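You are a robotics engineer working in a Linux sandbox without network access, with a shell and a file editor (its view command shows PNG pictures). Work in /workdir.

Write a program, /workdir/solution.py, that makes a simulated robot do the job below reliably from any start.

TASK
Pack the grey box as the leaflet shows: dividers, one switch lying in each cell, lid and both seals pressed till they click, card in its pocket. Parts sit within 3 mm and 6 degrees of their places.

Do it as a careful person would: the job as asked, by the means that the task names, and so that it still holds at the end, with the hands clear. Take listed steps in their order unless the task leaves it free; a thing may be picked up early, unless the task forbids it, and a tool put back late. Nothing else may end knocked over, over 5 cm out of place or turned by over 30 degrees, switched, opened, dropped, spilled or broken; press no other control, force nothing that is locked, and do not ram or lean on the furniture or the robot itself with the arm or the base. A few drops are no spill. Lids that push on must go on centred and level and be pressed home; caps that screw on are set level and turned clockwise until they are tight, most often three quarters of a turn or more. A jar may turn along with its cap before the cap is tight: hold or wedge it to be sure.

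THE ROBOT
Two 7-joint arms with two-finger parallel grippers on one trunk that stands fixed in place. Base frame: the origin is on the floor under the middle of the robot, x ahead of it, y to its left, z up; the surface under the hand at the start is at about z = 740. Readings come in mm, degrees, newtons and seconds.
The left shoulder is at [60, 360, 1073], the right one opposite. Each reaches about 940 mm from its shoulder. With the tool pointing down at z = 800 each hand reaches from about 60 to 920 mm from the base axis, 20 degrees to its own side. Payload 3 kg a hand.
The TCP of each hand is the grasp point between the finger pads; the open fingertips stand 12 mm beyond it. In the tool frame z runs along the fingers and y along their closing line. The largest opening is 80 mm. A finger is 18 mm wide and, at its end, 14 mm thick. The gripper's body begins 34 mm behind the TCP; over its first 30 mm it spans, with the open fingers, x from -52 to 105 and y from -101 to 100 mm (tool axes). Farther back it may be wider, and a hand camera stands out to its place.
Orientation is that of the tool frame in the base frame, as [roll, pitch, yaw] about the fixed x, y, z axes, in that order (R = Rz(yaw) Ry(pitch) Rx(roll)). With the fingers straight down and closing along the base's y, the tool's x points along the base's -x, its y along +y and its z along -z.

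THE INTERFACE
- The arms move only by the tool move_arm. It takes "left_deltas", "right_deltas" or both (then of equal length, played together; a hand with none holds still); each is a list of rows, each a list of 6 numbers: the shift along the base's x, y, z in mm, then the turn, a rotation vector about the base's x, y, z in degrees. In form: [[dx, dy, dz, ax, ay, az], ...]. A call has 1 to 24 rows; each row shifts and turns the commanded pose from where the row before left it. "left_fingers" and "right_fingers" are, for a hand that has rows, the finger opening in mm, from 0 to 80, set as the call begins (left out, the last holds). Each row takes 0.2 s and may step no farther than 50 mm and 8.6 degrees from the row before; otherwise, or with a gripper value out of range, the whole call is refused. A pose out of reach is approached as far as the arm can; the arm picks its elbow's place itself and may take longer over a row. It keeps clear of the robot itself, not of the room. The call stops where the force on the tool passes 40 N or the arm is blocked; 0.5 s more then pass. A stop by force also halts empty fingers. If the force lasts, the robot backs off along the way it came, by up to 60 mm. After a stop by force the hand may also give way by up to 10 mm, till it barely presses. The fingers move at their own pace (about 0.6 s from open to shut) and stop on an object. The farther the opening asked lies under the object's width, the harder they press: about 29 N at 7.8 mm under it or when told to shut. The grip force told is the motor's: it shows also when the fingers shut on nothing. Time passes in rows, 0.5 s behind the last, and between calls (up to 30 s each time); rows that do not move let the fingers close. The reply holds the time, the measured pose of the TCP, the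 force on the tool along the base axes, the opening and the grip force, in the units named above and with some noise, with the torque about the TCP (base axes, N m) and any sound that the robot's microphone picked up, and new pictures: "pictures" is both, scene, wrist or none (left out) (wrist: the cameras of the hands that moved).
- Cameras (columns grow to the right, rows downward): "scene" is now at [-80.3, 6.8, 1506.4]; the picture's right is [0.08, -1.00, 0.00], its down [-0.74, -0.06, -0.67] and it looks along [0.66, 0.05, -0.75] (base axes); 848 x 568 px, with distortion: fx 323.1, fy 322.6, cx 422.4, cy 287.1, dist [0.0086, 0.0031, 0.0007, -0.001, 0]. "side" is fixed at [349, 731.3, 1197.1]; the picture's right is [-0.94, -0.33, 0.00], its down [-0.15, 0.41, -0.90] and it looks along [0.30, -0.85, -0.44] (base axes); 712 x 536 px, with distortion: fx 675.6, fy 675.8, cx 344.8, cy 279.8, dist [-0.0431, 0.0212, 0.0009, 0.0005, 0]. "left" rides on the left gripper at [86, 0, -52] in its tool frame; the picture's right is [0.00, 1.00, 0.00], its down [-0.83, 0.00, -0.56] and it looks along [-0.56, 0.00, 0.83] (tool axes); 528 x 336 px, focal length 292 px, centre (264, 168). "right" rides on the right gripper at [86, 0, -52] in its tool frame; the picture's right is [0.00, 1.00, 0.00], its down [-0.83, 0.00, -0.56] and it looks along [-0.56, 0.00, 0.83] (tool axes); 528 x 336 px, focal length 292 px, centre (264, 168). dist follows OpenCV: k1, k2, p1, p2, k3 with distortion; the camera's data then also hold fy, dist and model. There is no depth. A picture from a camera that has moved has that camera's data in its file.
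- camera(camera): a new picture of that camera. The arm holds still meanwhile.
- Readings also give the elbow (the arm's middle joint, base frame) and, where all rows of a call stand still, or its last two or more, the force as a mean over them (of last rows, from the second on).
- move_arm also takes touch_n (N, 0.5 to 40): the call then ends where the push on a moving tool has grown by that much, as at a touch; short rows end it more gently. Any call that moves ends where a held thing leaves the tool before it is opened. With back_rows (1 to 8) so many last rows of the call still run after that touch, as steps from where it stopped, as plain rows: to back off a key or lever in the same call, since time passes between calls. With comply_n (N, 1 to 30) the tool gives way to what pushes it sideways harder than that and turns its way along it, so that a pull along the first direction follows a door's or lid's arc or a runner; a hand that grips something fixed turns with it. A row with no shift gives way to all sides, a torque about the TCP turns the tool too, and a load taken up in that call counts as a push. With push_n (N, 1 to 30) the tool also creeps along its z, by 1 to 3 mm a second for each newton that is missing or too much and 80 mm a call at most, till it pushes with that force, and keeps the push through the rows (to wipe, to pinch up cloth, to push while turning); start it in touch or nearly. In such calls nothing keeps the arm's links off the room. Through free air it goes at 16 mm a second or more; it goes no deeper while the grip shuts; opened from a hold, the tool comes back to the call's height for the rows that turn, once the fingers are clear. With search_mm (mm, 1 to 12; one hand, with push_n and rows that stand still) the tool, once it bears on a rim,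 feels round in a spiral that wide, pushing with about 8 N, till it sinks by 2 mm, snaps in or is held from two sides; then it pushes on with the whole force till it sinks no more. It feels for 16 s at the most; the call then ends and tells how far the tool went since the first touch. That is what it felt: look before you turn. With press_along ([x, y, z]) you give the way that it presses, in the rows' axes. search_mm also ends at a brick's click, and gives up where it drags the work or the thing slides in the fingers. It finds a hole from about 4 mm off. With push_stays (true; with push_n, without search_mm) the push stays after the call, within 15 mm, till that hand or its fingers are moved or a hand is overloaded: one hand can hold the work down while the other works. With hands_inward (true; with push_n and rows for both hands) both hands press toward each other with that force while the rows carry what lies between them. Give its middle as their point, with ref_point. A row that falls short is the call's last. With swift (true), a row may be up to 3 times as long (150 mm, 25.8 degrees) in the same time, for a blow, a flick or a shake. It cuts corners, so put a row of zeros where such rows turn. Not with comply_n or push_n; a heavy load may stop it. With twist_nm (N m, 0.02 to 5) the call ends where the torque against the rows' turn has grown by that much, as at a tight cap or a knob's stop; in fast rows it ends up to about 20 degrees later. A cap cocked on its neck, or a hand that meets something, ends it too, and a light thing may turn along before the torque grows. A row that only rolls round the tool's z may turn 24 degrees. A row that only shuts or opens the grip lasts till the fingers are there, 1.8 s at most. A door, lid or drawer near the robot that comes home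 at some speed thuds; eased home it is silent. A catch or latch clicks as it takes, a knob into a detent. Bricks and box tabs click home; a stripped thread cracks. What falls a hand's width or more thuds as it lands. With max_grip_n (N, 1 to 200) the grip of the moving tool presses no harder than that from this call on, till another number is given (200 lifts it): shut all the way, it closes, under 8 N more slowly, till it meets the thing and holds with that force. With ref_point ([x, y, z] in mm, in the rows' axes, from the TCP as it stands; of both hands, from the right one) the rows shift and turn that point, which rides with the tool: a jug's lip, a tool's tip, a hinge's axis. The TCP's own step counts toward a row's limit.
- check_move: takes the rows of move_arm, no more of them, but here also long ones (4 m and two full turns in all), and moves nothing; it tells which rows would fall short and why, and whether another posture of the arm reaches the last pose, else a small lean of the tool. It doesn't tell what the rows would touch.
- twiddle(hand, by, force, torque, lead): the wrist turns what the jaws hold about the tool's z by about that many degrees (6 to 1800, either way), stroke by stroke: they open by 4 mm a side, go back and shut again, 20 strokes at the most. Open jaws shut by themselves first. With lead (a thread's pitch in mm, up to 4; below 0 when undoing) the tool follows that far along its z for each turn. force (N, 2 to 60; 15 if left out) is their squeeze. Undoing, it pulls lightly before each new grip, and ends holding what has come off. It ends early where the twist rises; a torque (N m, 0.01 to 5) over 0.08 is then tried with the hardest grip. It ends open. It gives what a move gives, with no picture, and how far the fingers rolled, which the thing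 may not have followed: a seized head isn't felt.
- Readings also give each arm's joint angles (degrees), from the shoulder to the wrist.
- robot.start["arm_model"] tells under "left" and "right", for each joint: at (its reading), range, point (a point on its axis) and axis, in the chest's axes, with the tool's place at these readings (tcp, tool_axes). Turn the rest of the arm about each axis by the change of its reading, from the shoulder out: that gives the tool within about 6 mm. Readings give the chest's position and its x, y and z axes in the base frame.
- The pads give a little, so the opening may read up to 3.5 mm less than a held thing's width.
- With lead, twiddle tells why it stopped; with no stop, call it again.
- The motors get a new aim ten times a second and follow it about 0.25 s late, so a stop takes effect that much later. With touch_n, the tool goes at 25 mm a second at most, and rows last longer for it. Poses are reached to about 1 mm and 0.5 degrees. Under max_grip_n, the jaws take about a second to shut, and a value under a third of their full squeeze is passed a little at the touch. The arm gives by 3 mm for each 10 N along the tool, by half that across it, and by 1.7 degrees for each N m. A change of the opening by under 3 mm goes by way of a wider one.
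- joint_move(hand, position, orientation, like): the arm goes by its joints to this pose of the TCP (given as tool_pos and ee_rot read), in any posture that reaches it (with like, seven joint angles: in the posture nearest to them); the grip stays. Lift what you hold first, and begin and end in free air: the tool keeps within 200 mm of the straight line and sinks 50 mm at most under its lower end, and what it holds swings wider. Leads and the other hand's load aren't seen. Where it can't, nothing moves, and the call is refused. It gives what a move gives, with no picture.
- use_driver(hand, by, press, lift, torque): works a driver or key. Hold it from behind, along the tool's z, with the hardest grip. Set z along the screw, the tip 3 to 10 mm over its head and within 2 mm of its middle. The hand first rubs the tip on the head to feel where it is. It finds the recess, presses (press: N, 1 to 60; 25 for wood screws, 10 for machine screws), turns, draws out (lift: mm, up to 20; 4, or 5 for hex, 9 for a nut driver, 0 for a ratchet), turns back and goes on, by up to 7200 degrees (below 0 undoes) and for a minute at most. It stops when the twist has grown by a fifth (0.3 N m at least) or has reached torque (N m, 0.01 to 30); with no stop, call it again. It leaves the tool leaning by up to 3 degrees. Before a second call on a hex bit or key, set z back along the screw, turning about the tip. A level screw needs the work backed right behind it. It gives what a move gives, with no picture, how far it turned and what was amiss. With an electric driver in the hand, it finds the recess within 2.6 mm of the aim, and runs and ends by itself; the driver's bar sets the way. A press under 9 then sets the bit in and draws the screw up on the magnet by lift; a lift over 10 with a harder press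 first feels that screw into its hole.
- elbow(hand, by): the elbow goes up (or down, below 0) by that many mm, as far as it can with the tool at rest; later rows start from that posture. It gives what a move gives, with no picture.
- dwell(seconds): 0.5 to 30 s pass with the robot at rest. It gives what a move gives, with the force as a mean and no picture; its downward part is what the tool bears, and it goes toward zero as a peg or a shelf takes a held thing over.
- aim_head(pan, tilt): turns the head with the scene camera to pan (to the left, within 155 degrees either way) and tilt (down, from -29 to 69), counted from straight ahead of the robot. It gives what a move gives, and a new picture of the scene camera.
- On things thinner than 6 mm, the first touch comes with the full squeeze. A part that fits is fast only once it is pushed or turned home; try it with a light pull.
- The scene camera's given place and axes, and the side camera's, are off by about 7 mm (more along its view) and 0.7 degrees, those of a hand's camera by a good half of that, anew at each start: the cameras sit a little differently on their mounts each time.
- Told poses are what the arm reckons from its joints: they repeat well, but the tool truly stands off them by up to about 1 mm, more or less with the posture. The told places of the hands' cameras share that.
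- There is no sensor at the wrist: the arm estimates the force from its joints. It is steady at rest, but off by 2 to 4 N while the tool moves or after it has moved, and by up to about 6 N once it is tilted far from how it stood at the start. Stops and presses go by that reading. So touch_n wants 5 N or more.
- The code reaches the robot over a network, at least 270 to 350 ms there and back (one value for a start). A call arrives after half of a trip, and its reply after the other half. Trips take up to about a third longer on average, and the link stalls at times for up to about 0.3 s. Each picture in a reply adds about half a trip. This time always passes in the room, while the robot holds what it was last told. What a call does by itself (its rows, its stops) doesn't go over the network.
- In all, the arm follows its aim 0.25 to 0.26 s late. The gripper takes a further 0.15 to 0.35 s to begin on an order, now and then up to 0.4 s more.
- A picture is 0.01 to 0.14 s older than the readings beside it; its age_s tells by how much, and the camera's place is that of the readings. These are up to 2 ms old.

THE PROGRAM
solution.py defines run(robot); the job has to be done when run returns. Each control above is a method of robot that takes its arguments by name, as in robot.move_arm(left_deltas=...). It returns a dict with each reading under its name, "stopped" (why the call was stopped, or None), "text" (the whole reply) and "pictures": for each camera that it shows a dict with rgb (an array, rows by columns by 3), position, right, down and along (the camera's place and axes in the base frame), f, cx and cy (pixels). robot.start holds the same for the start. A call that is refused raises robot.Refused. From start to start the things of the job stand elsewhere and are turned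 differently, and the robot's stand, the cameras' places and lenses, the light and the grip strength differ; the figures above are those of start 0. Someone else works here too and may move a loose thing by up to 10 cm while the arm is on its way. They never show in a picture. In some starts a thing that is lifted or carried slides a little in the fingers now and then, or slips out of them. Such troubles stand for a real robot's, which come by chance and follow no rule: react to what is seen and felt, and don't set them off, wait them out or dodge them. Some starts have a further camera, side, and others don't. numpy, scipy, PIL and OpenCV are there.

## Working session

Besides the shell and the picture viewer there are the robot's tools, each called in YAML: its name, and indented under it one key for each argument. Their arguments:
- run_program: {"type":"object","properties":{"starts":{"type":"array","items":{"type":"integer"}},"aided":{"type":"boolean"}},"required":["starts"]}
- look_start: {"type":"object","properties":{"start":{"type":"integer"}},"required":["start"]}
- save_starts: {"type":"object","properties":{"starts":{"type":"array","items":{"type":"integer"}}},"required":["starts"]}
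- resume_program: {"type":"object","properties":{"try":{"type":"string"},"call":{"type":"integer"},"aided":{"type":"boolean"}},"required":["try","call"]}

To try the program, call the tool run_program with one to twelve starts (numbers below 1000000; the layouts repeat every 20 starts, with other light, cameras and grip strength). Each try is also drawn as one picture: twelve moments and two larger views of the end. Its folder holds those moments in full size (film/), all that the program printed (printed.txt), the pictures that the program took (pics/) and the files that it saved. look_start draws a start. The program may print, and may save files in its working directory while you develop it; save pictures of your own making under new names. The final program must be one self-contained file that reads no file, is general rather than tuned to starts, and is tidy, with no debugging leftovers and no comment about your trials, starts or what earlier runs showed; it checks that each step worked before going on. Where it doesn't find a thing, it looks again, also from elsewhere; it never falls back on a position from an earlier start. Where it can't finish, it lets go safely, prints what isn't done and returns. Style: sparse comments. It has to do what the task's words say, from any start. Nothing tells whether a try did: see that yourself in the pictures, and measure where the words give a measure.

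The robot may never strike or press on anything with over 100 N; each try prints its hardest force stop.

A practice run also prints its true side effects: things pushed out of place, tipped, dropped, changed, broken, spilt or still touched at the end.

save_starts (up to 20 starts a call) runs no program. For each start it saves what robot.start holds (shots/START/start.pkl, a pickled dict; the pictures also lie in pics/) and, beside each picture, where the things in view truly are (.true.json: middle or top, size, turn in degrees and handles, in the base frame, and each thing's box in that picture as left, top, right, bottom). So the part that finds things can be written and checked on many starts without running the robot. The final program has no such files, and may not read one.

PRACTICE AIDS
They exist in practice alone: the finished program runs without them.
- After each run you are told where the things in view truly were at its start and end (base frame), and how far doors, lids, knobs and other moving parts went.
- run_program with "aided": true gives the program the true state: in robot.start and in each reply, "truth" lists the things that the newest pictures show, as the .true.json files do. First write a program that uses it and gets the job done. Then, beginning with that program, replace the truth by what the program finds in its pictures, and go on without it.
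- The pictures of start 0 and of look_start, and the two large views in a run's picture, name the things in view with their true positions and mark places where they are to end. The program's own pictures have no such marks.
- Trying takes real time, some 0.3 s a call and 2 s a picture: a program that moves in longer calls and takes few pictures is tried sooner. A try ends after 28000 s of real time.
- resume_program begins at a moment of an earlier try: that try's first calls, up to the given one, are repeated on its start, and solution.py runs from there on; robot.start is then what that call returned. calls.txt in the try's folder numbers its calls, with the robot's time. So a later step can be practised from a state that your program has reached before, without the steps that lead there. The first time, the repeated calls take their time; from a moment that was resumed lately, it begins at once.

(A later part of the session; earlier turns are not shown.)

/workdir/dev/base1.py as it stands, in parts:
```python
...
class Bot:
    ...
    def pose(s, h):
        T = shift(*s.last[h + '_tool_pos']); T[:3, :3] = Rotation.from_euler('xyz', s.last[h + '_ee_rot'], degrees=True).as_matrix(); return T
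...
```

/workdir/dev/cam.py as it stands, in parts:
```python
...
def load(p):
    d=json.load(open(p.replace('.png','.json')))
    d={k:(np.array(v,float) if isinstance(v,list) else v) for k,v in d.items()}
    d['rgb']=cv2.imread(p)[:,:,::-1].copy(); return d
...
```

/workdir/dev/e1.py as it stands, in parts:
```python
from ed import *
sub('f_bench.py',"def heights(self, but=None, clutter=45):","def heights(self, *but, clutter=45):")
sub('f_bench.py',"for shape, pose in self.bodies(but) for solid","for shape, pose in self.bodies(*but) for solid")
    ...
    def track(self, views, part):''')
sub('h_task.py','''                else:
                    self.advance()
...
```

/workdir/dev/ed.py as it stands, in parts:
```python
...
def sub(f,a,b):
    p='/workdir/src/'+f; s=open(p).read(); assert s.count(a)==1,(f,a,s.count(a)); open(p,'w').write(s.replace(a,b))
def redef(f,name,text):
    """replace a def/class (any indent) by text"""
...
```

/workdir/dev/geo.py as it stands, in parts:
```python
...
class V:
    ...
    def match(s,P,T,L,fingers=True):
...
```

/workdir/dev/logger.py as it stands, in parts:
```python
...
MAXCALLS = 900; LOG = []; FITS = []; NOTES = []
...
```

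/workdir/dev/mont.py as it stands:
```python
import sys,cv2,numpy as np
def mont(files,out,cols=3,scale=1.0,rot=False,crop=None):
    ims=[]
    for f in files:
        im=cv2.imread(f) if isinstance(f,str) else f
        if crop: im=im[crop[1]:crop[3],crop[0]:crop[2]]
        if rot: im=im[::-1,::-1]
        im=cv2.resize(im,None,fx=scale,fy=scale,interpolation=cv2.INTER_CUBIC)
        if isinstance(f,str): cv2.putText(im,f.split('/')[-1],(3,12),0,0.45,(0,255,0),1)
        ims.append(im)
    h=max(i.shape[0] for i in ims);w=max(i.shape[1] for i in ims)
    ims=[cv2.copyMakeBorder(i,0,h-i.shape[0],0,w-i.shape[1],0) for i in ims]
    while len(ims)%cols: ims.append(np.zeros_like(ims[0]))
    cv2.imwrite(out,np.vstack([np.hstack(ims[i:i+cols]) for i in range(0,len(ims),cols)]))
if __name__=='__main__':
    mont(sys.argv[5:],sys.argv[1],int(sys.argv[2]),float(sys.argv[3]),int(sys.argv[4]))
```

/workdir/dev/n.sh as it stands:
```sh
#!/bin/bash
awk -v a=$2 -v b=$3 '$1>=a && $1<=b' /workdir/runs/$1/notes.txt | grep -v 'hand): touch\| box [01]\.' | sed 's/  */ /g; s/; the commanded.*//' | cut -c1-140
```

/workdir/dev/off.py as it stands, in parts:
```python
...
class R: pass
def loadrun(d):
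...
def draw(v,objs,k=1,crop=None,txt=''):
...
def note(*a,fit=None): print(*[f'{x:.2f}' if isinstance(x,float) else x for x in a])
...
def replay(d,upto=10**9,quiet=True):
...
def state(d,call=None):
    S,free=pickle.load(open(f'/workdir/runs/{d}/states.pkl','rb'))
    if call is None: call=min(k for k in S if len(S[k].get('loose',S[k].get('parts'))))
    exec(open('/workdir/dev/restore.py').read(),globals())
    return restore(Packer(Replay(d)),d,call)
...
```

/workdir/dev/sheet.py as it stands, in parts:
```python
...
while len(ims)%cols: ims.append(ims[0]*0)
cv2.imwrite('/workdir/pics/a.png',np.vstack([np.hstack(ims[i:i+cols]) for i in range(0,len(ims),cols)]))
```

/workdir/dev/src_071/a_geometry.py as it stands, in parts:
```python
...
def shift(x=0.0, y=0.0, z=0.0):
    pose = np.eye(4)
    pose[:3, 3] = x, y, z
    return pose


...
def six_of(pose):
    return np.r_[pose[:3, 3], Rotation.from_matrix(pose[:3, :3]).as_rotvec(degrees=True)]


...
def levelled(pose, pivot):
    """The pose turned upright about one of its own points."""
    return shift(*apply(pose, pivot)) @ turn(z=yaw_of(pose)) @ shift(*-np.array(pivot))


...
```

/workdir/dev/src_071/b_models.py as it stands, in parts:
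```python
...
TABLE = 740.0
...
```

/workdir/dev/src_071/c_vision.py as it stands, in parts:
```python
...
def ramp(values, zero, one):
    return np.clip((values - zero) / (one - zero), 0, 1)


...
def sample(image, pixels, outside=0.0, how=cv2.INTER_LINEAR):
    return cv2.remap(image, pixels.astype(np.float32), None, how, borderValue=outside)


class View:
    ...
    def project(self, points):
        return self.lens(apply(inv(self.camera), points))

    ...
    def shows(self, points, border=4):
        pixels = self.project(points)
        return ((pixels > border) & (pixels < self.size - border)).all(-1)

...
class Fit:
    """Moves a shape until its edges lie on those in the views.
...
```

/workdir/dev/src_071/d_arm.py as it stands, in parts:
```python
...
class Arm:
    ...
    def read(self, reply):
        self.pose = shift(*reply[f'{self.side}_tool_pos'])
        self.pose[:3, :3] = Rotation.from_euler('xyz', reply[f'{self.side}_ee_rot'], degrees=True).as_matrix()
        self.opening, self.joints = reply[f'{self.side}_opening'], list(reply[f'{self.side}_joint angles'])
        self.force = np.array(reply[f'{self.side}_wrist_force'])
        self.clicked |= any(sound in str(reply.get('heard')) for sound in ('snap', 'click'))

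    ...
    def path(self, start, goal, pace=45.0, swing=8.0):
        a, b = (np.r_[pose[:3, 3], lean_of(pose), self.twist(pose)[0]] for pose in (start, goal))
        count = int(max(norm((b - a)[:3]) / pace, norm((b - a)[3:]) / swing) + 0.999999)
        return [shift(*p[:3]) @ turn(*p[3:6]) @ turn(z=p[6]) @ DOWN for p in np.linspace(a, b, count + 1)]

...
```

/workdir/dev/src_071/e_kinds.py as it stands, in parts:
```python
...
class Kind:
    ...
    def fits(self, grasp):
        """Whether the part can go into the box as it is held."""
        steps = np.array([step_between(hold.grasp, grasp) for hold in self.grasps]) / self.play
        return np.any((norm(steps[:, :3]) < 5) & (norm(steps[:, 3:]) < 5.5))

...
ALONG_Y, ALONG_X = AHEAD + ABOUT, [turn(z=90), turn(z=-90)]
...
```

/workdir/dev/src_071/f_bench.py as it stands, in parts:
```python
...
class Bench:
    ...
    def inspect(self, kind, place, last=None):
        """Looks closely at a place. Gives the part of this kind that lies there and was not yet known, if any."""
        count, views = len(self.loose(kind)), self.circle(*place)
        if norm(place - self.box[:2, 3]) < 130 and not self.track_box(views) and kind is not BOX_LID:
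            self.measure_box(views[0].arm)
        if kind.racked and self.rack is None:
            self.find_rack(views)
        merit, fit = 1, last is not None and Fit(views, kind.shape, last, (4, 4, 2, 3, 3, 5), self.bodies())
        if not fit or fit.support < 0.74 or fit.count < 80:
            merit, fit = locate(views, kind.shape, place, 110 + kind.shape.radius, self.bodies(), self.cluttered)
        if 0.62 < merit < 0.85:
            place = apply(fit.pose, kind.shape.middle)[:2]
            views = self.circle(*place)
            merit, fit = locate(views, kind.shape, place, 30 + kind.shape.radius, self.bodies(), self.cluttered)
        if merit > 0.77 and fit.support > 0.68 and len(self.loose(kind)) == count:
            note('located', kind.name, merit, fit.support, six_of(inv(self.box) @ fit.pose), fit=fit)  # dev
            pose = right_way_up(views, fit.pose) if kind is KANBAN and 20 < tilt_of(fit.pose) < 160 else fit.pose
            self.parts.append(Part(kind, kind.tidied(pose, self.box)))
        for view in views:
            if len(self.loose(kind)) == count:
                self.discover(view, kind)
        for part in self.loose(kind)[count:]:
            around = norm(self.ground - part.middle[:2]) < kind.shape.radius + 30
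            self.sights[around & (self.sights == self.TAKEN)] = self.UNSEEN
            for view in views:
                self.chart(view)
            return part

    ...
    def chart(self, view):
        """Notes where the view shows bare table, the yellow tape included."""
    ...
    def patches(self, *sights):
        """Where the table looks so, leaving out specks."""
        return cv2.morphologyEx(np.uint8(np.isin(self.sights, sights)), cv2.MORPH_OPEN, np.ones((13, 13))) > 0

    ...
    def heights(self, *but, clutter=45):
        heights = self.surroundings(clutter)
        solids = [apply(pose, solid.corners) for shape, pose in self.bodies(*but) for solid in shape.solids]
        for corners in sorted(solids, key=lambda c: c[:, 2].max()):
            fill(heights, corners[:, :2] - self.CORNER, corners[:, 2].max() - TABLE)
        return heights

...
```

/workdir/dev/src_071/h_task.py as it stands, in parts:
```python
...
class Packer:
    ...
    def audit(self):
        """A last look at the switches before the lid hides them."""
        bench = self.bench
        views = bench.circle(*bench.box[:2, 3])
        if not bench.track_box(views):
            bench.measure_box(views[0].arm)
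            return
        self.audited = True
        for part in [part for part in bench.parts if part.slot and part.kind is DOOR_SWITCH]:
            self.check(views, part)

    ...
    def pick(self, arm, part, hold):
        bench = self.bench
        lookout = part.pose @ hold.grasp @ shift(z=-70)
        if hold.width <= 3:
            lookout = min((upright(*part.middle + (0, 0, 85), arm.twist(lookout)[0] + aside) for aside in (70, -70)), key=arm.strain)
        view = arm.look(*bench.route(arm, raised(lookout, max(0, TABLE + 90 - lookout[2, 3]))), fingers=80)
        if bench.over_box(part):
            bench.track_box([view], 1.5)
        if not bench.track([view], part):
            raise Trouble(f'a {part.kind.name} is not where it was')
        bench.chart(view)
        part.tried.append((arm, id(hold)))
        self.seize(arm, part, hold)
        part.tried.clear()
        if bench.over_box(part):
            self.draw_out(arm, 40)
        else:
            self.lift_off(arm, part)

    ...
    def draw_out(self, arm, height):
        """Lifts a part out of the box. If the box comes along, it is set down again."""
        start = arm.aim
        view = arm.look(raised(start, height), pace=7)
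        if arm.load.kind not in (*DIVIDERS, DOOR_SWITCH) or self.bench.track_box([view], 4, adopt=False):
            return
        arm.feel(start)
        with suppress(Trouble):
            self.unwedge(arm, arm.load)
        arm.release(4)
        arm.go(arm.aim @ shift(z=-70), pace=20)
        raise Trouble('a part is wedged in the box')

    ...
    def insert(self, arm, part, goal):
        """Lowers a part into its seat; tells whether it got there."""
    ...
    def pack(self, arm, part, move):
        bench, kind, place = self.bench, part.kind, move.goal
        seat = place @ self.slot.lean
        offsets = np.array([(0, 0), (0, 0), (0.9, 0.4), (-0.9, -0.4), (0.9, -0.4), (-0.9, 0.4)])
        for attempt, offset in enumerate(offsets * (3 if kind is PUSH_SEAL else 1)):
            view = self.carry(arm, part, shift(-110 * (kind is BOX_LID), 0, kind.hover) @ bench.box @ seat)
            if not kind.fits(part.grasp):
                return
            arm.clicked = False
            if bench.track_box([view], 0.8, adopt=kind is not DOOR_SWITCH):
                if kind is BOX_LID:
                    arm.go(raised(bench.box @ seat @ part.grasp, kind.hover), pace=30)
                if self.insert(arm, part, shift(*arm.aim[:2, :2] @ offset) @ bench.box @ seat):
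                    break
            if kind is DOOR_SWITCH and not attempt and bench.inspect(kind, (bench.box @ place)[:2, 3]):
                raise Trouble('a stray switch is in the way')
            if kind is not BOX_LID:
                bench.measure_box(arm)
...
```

```bash
cd /workdir && cat > dev/t1.py <<'EOF'
exec(open('/workdir/dev/off.py').read())
d='072_start147'
LOG,FITS,arms,V,idx=loadrun(d)
for i in (330,331,361,362,372,373,384): print(i,LOG[i][2]['text'][:60].replace('\n',' '), [LOG[i][2][k] for k in LOG[i][2] if k.endswith('tool_pos') or k.endswith('opening')])
P=state(d,405); b=P.bench
for a,s in zip(P.arms,('left','right')): arms[s].mount,arms[s].table=a.mount,a.table
shell,blinds=b.shell(); v=V[406]
def fitted(pose,play=3): return Fit([v], shell, pose, (play, play, 0.7, 0.15, 0.15, play / 3), blinds)
t=time.time()
f=fitted(b.box); print(f.support,six_of(f.pose))
for way in ALONG_X+ALONG_Y:
    g=fitted(f.pose@shift(*8*way[:3,0])); print(g.support,six_of(g.pose))
g=fitted(b.box,8); print('wide',g.support,six_of(g.pose))
print(time.time()-t)
ims=[draw(V[i],[],1) for i in (328,359,370)]
LOG,FITS,arms,V,idx=loadrun('072_start140')
ims+=[draw(V[i],[],1) for i in [i for i in idx if 223<i<236][:3]+[i for i in idx if 244<i<252][:3]]
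cv2.imwrite('/workdir/pics/a.png',np.vstack([np.hstack(ims[i:i+3]) for i in (0,3,6)]))
EOF
python3 dev/t1.py; dev/n.sh 072_start140 218 262 | cut -c1-130
```

```text
330 time_s: 806.0 left_tool_pos: [500.3, 559.1, 1010.3] left_ee_ [[500.3, 559.1, 1010.3], 80.0, [498.5, -212.7, 780.9], 23.0]
331 time_s: 807.7 left_tool_pos: [500.4, 559.1, 1010.2] left_ee_ [[500.4, 559.1, 1010.2], 80.0, [498.9, -211.7, 770.2], 23.0]
361 time_s: 880.8 left_tool_pos: [500.4, -212.1, 782.9] left_ee_ [[500.4, -212.1, 782.9], 23.4, [498.3, -559.4, 1008.9], 80.0]
362 time_s: 882.7 left_tool_pos: [500.4, -211.7, 770.6] left_ee_ [[500.4, -211.7, 770.6], 23.4, [498.3, -559.4, 1008.9], 80.0]
372 time_s: 916.5 left_tool_pos: [500.3, 559.2, 1009.1] left_ee_ [[500.3, 559.2, 1009.1], 23.4, [499.7, -211.5, 782.0], 23.0]
373 time_s: 918.4 left_tool_pos: [500.3, 559.2, 1009.1] left_ee_ [[500.3, 559.2, 1009.1], 23.4, [500.1, -211.4, 770.0], 23.0]
384 time_s: 955.3 left_tool_pos: [499.0, -211.7, 766.7] left_ee_ [[499.0, -211.7, 766.7], 23.7, [499.1, -561.0, 1008.7], 80.0]
0.6408335803163532 [571.43 -48.64 740.1    0.02  -0.04 -89.28]
0.2917086703055952 [584.81 -48.62 740.28   0.02  -0.03 -89.19]
0.23868761568351646 [558.54 -48.7  739.91   0.04  -0.05 -89.27]
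0.512610426922555 [571.57 -60.14 740.16   0.02  -0.07 -89.3 ]
0.6332290161122178 [571.4  -41.27 740.04   0.04  -0.08 -89.27]
wide 0.8932248681289839 [571.23 -34.71 740.21   0.02  -0.03 -89.27]
0.899724006652832
218 MOVE pack 3.67 left [ 64.33 -28.25 4. 0. 0. 0. ]
220 SABOTAGE switch [ 5.86 -24.6 72.18]
223 TROUBLE a part slipped out of the fingers
227 box 3.00 0.89 3430 [ 0.45 0.34 -0.23 -0. -0. 0.01]
227 locate [(0.8, 0.84, 393), (0.55, 0.62, 376), (0.55, 0.57, 408), (0.54, 0.53, 473)]
230 locate [(0.76, 0.82, 401), (0.76, 0.82, 401), (0.62, 0.71, 332), (0.51, 0.52, 386)]
233 box 3.00 0.91 3075 [-0.05 0.23 0.1 0.04 -0.01 -0.05]
233 locate [(0.81, 0.83, 359), (0.81, 0.83, 378), (0.54, 0.56, 355), (0.54, 0.6, 369)]
236 locate [(0.78, 0.83, 394), (0.58, 0.61, 411), (0.55, 0.6, 320), (0.54, 0.54, 420)]
236 located switch 0.78 0.83 [ 5.28 -8.3 39.26 -42.51 -153.43 68.68]
236 PLAN switch set down 55.24 right [676.02 -52.53 39.69] [ 579.05 -302.1 18.39] hold 23 24.00 0.00
238 track switch 0.85 154 [-0.62 -0.2 0.39 0.01 0.03 -0.43]
242 grip 0.00 [-1.5 -1.9 10.3]
244 TROUBLE the fingers missed a switch
247 box 3.00 0.91 3315 [ 0.06 0.4 -0.14 -0.04 0.03 -0.01]
247 locate [(0.7, 0.82, 364), (0.49, 0.64, 349), (0.48, 0.6, 362), (0.45, 0.53, 537)]
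250 locate [(0.73, 0.84, 364), (0.73, 0.84, 362), (0.5, 0.64, 350), (0.49, 0.6, 185)]
253 box 3.00 0.90 3060 [ 0.18 -0.12 0.07 0.03 -0. -0.02]
253 locate [(0.71, 0.82, 322), (0.54, 0.67, 324), (0.51, 0.58, 266), (0.48, 0.54, 331)]
256 locate [(0.71, 0.82, 361), (0.67, 0.79, 359), (0.51, 0.66, 337), (0.49, 0.57, 315)]
258 UNWIND right [0.2, -7.1, -24.3, 135.8, -4.0, 50.7, -21.6] [ 0.1 -0.1 -0.3 -0.1 -0. 0.2]
261 box 3.00 0.89 3131 [-0.3 -0.08 -0.2 -0.01 -0.01 0.07]
261 locate [(0.73, 0.83, 273), (0.59, 0.55, 420), (0.58, 0.66, 305), (0.57, 0.57, 438)]
```

View /workdir/pics/a.png

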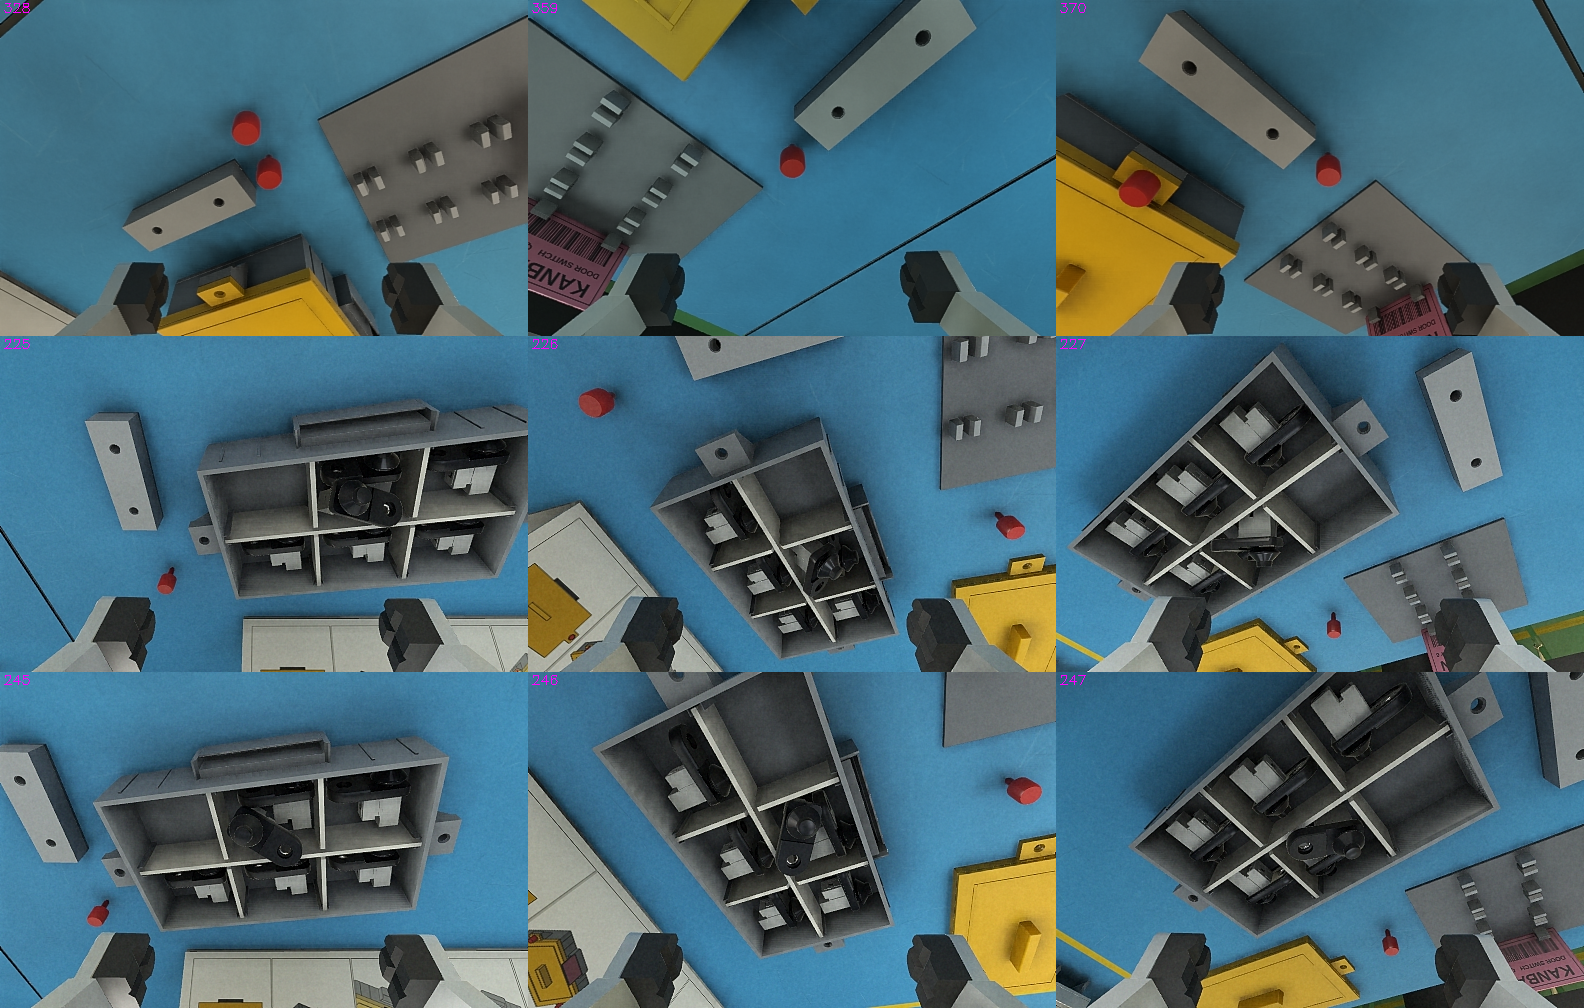

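```bash
cd /workdir && python3 - <<'EOF'
import glob,re,collections
import numpy as np
c=collections.defaultdict(list); B=collections.defaultdict(list)
for f in sorted(glob.glob('runs/0[4-7]*/notes.txt')):
    if int(f[5:8])<47: continue
    L=open(f).read().split('\n')
    for l in L:
        m=re.match(r'(\d+) locate \[\(([-\d.]+), ([-\d.]+), (\d+)',l)
        if m:
            a,s=float(m[2]),float(m[3])
            if a<=.77 and a+s>1.46: c[f[5:-10]].append((int(m[1]),a,s,int(m[4])))
        m=re.match(r'(\d+) box ([\d.]+) ([\d.]+) (\d+)',l)
        if m: B[m[2]].append((float(m[3]),f[5:-10],int(m[1])))
for k,v in c.items(): print(k,len(v),v[:3])
for k,v in B.items():
    print(k,np.histogram([x[0] for x in v],[0,.4,.5,.6,.65,.7,.75,.8,1.01])[0])
print(collections.Counter(x[1] for x in B['3.00'] if .6<x[0]<.72))
EOF
```

```text
054_start45 1 [(448, 0.76, 0.71, 322)]
069_start131 2 [(313, 0.72, 0.76, 182), (316, 0.74, 0.76, 175)]
072_start140 13 [(230, 0.76, 0.82, 401), (247, 0.7, 0.82, 364), (250, 0.73, 0.84, 364)]
3.00 [ 126    1    8   42    3   29   53 2654]
0.80 [  13   16   48   10    0   14  104 1318]
1.50 [ 1  0  0  0  0  0  3 67]
4 [ 9  0  0  0  0  2  4 70]
Counter({'072_start147': 42, '068_start131': 3, '054_start45': 1, '056_start70': 1})
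```

```bash
cd /workdir && python3 - <<'EOF'
import sys; sys.path.insert(0,'dev')
from ed import sub, redef
redef('f_bench.py','track_box','''
    def track_box(self, views, plays=(3, 9), adopt=True):
        """Measures the box anew, with the next wider play as long as the fit is poor."""
        (shell, blinds), fits = self.shell(), []
        for play in itertools.takewhile(lambda _: not fits or fits[-1].support < 0.8, plays):
            fits.append(Fit(views, shell, self.box, (play, play, 0.7, 0.15, 0.15, play / 3), blinds))
        fit = max(fits, key=lambda f: f.support)
        note('box', float(play), fit.support, fit.count, fit.x, fit=fit)  # dev
        if fit.support > 0.6 and adopt:
            self.box = levelled(fit.pose, (0, 0, 40))
        if views[0].arm is not self.measured_by:
            self.measured_by = None
        return fit.support > 0.6
''')
sub('f_bench.py',"if merit > 0.77 and fit.support > 0.68 and len","if merit + max(fit.support, 0.73) > 1.5 and fit.support > 0.68 and len")
sub('h_task.py',"track_box([view], 1.5)","track_box([view], [1.5])")
sub('h_task.py',"track_box([view], 4, adopt","track_box([view], [4], adopt")
sub('h_task.py',"track_box([view], 0.8, adopt","track_box([view], [0.8], adopt")
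EOF
grep -n "track_box" src/*.py | cut -c1-150; sed -n '/^def locate/,$p' src/c_vision.py | tail -12
cat > dev/t1.py <<'EOF'
exec(open('/workdir/dev/off.py').read())
d='072_start147'
P,views=replay(d,20); b=P.bench
pal=np.uint8([(0,0,0),(0,200,200),(0,0,255),(255,200,150)])
def crop(im): return cv2.resize(im[620-300:620-120,340:560],None,fx=2,fy=2,interpolation=cv2.INTER_NEAREST)
h=cv2.applyColorMap(np.uint8(np.clip(b.heights()*4.,0,255)),cv2.COLORMAP_JET)
Q=state(d,355)
cv2.imwrite('/workdir/pics/a.png',np.hstack([crop(pal[b.sights]),crop(h),crop(pal[Q.bench.sights])]))
EOF
python3 dev/t1.py
```

```text
src/f_bench.py:114:            if self.track_box([view]):
src/f_bench.py:180:        if norm(place - self.box[:2, 3]) < 130 and not self.track_box(views) and kind is not BOX_LID:
src/f_bench.py:296:    def track_box(self, views, plays=(3, 9), adopt=True):
src/h_task.py:156:        if not bench.track_box(views):
src/h_task.py:182:            bench.track_box([view], [1.5])
src/h_task.py:208:        if arm.load.kind not in (*DIVIDERS, DOOR_SWITCH) or self.bench.track_box([view], [4], adopt=False):
src/h_task.py:333:            if bench.track_box([view], [0.8], adopt=kind is not DOOR_SWITCH):
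    for turns, tilts in [(spun @ rest, 0) for rest in shape.rests()] + [(tumbled, 1)]:
        middles = dice.choice(voxels.reshape(-1, 3), len(turns), p=odds / odds.sum())
        middles -= np.einsum('nij,nj->ni', turns, dice.choice(points, len(turns)) - shape.middle)
        if not tilts:
            middles[:, 2] = TABLE + 3 - np.min(turns[0, 2] @ (shape.corners - shape.middle).T)
        spread = np.r_[shape.radius / 2.5 * np.array([1, 1, max(tilts, 0.3)]), tilts, tilts, 1]
        found += evolve(score, turns, middles, spread, dice, 20 if tilts else 2)
    found = [checked(pose) for _, pose in sorted(found, key=lambda entry: -entry[0])[:12]]
    fit = max(found, key=lambda entry: entry[0])[1]
    found += [checked(fit.pose @ shift(*shape.middle) @ turn(*half)) for half in 180 * np.eye(3)]
    note('locate', [(round(float(m), 2), round(f.support, 2), f.count) for m, f in sorted(found, key=lambda e: -e[0])[:4]])  # dev
    return max(found, key=lambda entry: entry[0])
```

View /workdir/pics/a.png

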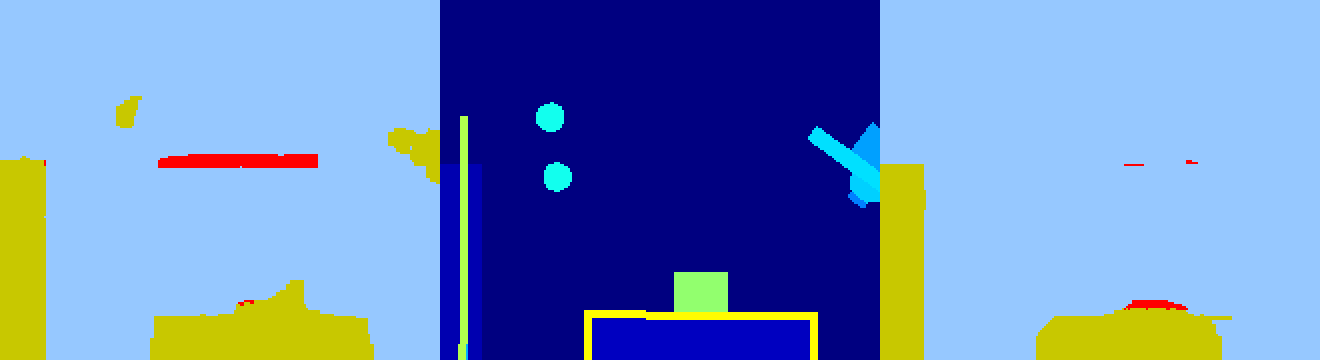

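```bash
cd /workdir && sed -n '1,/def covered/p' src/c_vision.py | sed -n '/^class View/,$p' | head -75; cat > dev/t1.py <<'EOF'
exec(open('/workdir/dev/off.py').read())
import os
out=[]
for d in sorted(glob.glob('/workdir/runs/06[129]_*')+glob.glob('/workdir/runs/072_*')):
    d=os.path.basename(d); b=state(d,25).bench
    c=b.rack[:2,3]+(209,-63)
    m=np.all(abs(b.ground-c)<(50,25),axis=2)
    out.append(f"{d[-3:]}:{int((b.patches(b.TAKEN,b.UNSEEN)&m).sum())}")
print(' '.join(out))
EOF
python3 dev/t1.py
```

```text
class View:
    """A picture of a hand's camera."""

    def __init__(self, arm, picture):
        self.arm, self.opening = arm, arm.opening
        self.focal, self.centre = picture['f'], np.array([picture['cx'], picture['cy']]) - 0.5
        axes = Rotation.from_matrix(np.c_[picture['right'], picture['down'], picture['along']]).as_matrix()
        self.tool = arm.pose.copy()
        self.tool[:3, :3] = axes @ MOUNT[:3, :3].T
        rgb = picture['rgb'].astype(np.float32)
        self.size = np.array(rgb.shape[1::-1])
        self.colours = cv2.GaussianBlur(cv2.cvtColor(rgb, cv2.COLOR_RGB2YCrCb), (0, 0), 0.6)
        self.paints = paints_of(rgb)
        pinkness = cv2.GaussianBlur(rgb @ np.float32([0.5, -1, 0.5]), (0, 0), 0.8).clip(0)
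        self.unprinted = np.dstack([cv2.morphologyEx(pinkness, cv2.MORPH_CLOSE, np.ones((9, 9)))] * 3)
        self.fingers = (finger_shape(self.opening), self.tool)

    @property
    def camera(self):
        return self.tool @ self.arm.mount

    @property
    def eye(self):
        return self.camera[:3, 3]

    @property
    def field(self):
        """The middle and the radius of the patch of table that the picture shows well."""
        return self.onto(apply(self.camera, (0, 0, 100)), TABLE), 1.1 * (self.eye[2] - TABLE)

    def lens(self, points):
        return points[..., :2] / np.maximum(points[..., 2:], 1) * self.focal + self.centre

    def project(self, points):
        return self.lens(apply(inv(self.camera), points))

    def onto(self, points, height):
        """Where the lines of sight through the points meet a level plane."""
        rays = points - self.eye
        return self.eye + rays * (height - self.eye[2]) / np.minimum(rays[..., 2:], -1)

    def blobs(self, paint, height):
        """Where the largest patches of a paint would be, were they at this height."""
        _, _, stats, middles = cv2.connectedComponentsWithStats(np.uint8(self.paints[paint] > 0.5))
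        rays = [np.r_[middles[k] - self.centre, self.focal] for k in np.argsort(-stats[:, 4])[1:4] if stats[k, 4] > 60]
        return [self.onto(apply(self.camera, ray), height) for ray in rays]

    def shows(self, points, border=4):
        pixels = self.project(points)
        return ((pixels > border) & (pixels < self.size - border)).all(-1)

    def covered(self, bodies, grow=7):
104:2005 105:1804 106:1837 107:1886 108:2049 109:1519 110:2196 111:1815 112:1838 113:1729 114:2107 115:0 116:2142 117:1719 118:1653 119:1901 120:2150 121:2301 122:2204 123:1915 124:1832 125:2069 126:2042 127:1617 128:1879 131:0 132:1561 133:0 134:1884 159:1722 140:1741 141:466 142:376 143:1751 144:1528 145:1692 146:1771 147:0 150:2080 155:1141
```

```bash
cd /workdir && sed -n '/^def paints_of/,/^class View/p' src/c_vision.py | head -32; cat > dev/t1.py <<'EOF'
exec(open('/workdir/dev/off.py').read())
ims=[]
for d in ('061_start115','069_start131','069_start133','072_start147'):
    b=state(d,25).bench
    LOG,FITS,arms,V,idx=loadrun(d)
    c=np.r_[b.rack[:2,3]+(209,-63),TABLE]
    pts=c+np.array([(x,y,0) for x in range(-30,31,5) for y in range(-8,9,4)])
    best=max((i for i in idx if i<20),key=lambda i:V[i].shows(pts).all()*sample(V[i].paints['blue'],V[i].project(pts)[None]).mean())
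    v=V[best]; print(d,best,np.median(sample(np.float32(v.rgb),v.project(pts)[None])[0],0),np.median(v.rgb[v.paints['blue']>.9],0))
    ims.append(np.vstack([v.rgb[:,:,::-1],cv2.cvtColor(np.uint8(v.paints['blue']*255),cv2.COLOR_GRAY2BGR)]))
cv2.imwrite('/workdir/pics/a.png',cv2.resize(np.hstack(ims),None,fx=.65,fy=.65,interpolation=cv2.INTER_AREA))
EOF
python3 dev/t1.py
```

```text
def paints_of(rgb):
    """How much each pixel looks like each paint, from 0 to 1."""
    rgb = cv2.GaussianBlur(rgb, (0, 0), 0.7)
    logs = np.log(rgb + 8)
    green, blue = logs[..., 1] - logs[..., 0], logs[..., 2] - logs[..., 0]
    light = rgb.mean(2)
    table = ramp(blue, 0.3, 0.45) * ramp(blue - green, -0.08, 0)
    bright = (table > 0.9) & (light > 0.5 * np.median(light))
    shade = light / (cv2.medianBlur(np.uint8(light), 81) + 1.0)
    light /= np.median(light[bright] if bright.mean() > 0.05 else light)
    plain = ramp(abs(blue), 0.42, 0.27) * ramp(abs(green), 0.3, 0.2)
    return {'blue': table * ramp(light, 0.35, 0.5),
            'black': ramp(light, 0.6, 0.4) * np.float32(0.7 + 0.3 * ramp(shade, 0.8, 0.5)),
            'white': plain * ramp(light, 0.6, 1.1),
            'pale': plain * ramp(light, 0.6, 1.1),
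            'grey': plain * ramp(light, 0.2, 0.35) * ramp(light, 1.7, 1.3),
            'yellow': ramp(blue - green, -0.25, -0.45) * ramp(abs(green + 0.25), 0.35, 0.25),
            'red': ramp(green, -0.35, -0.55) * ramp(blue, -0.3, -0.5) * ramp(blue - green, -0.5, -0.3),
            'pink': ramp(green, -0.12, -0.27) * ramp(blue - green, -0.06, 0.03) * ramp(blue, -0.75, -0.55)}


def sample(image, pixels, outside=0.0, how=cv2.INTER_LINEAR):
    return cv2.remap(image, pixels.astype(np.float32), None, how, borderValue=outside)


class View:
061_start115 8 [189.85 211.28 219.5 ] [ 95. 181. 234.]
069_start131 11 [56.95 73.04 84.06] [ 76. 147. 181.]
069_start133 12 [ 99.77 111.17 122.54] [ 91. 171. 213.]
072_start147 11 [50.19 70.06 78.86] [ 59. 126. 159.]
```

View /workdir/pics/a.png

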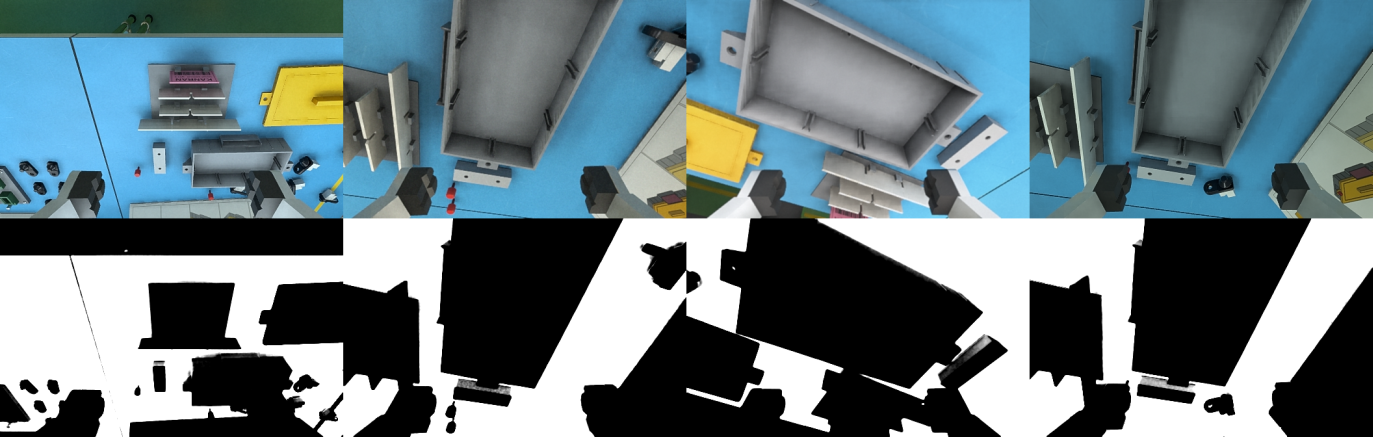

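```bash
cd /workdir && grep -n "'blue'" src/*.py | cut -c1-110; cat > dev/t1.py <<'EOF'
exec(open('/workdir/dev/off.py').read())
import os
from multiprocessing import Pool
def strict(rgb,k):
    rgb = cv2.GaussianBlur(np.float32(rgb), (0, 0), 0.7); logs = np.log(rgb + 8); blue=logs[..., 2] - logs[..., 0]
    return blue > k*np.median(np.r_[blue[blue>0.45],0.45])
def job(d):
    S,_=pickle.load(open(f'/workdir/runs/{d}/states.pkl','rb')); n=min(k for k in S if S[k]['parts'])
    P=state(d,n); b=P.bench
    LOG,FITS,arms,V,idx=loadrun(d)
    for a,s in zip(P.arms,('left','right')): arms[s].mount,arms[s].table=a.mount,a.table
    vs=[V[i] for i in idx if 1<i<=n]; old=[v.paints['blue'] for v in vs]
    c=b.rack[:2,3]+(209,-63); m=np.all(abs(b.ground-c)<(50,25),axis=2)
    w=np.all(abs(b.ground-b.rack[:2,3]-(170,150))<(230,350),axis=2)&~m
    r=[]
    for k in (0,.6,.7,.78):
        b.sights[:]=0
        for v,o in zip(vs,old): v.paints['blue']=o*strict(v.rgb,k); b.chart(v)
        t=b.patches(b.TAKEN,b.UNSEEN); r+=[int((t&m).sum()),int((t&w).sum())]
    return r
D=[os.path.basename(d) for d in sorted(glob.glob('/workdir/runs/06[0129]_*')+glob.glob('/workdir/runs/072_*'))]
with Pool(6) as p: R=np.array(p.map(job,D))
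for j,k in enumerate((0,.6,.7,.78)): print(k,'holder',np.sort(R[:,2*j])[:9],'extra taken',np.sort(R[:,2*j+1]-R[:,1])[-8:])
EOF
OMP_NUM_THREADS=1 python3 dev/t1.py
```

```text
src/c_vision.py:20:    return {'blue': table * ramp(light, 0.35, 0.5),
src/f_bench.py:218:            shown, view.covered(self.bodies()), view.paints['blue'] > 0.5, view.paints['yel
0 holder [   0    0  400  450 1333 1395 1543 1773 1849] extra taken [0 0 0 0 0 0 0 0]
0.6 holder [1774 1870 1893 1905 1912 1913 1934 1941 1958] extra taken [ 702  752  852  901  918 1069 1563 2493]
0.7 holder [1895 1973 1988 2004 2019 2035 2041 2044 2050] extra taken [1438 1572 1587 1682 1936 2029 2358 2955]
0.78 holder [1979 2048 2076 2096 2134 2142 2149 2159 2172] extra taken [2219 2373 2463 2568 2656 3068 3118 3606]
```

```bash
cd /workdir && python3 - <<'EOF'
import sys; sys.path.insert(0,'dev')
from ed import sub, redef
sub('c_vision.py',"""    return {'blue': table * ramp(light, 0.35, 0.5),""","""    return {'blue': table * ramp(light, 0.35, 0.5) * (blue > 0.6 * np.median(np.r_[blue[blue > 0.45], 0.45])),""")
EOF
cp -r src dev/src_073; cat > dev/p1.py <<'EOF'
SEED = 7; NEAR = 90; MAXCALLS = 1100
DROPS = {'switch': 2, 'seal': 1, 'card': 1, 'lid': 1, 'short divider': 1, 'long divider': 1}
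CHANCE = {'switch': .25, 'short divider': .15, 'long divider': .2, 'lid': .3, 'seal': .5, 'card': .4}
EOF
./build.sh dev/logger.py dev/sab.py dev/p1.py
```

```text
1979 solution.py
```

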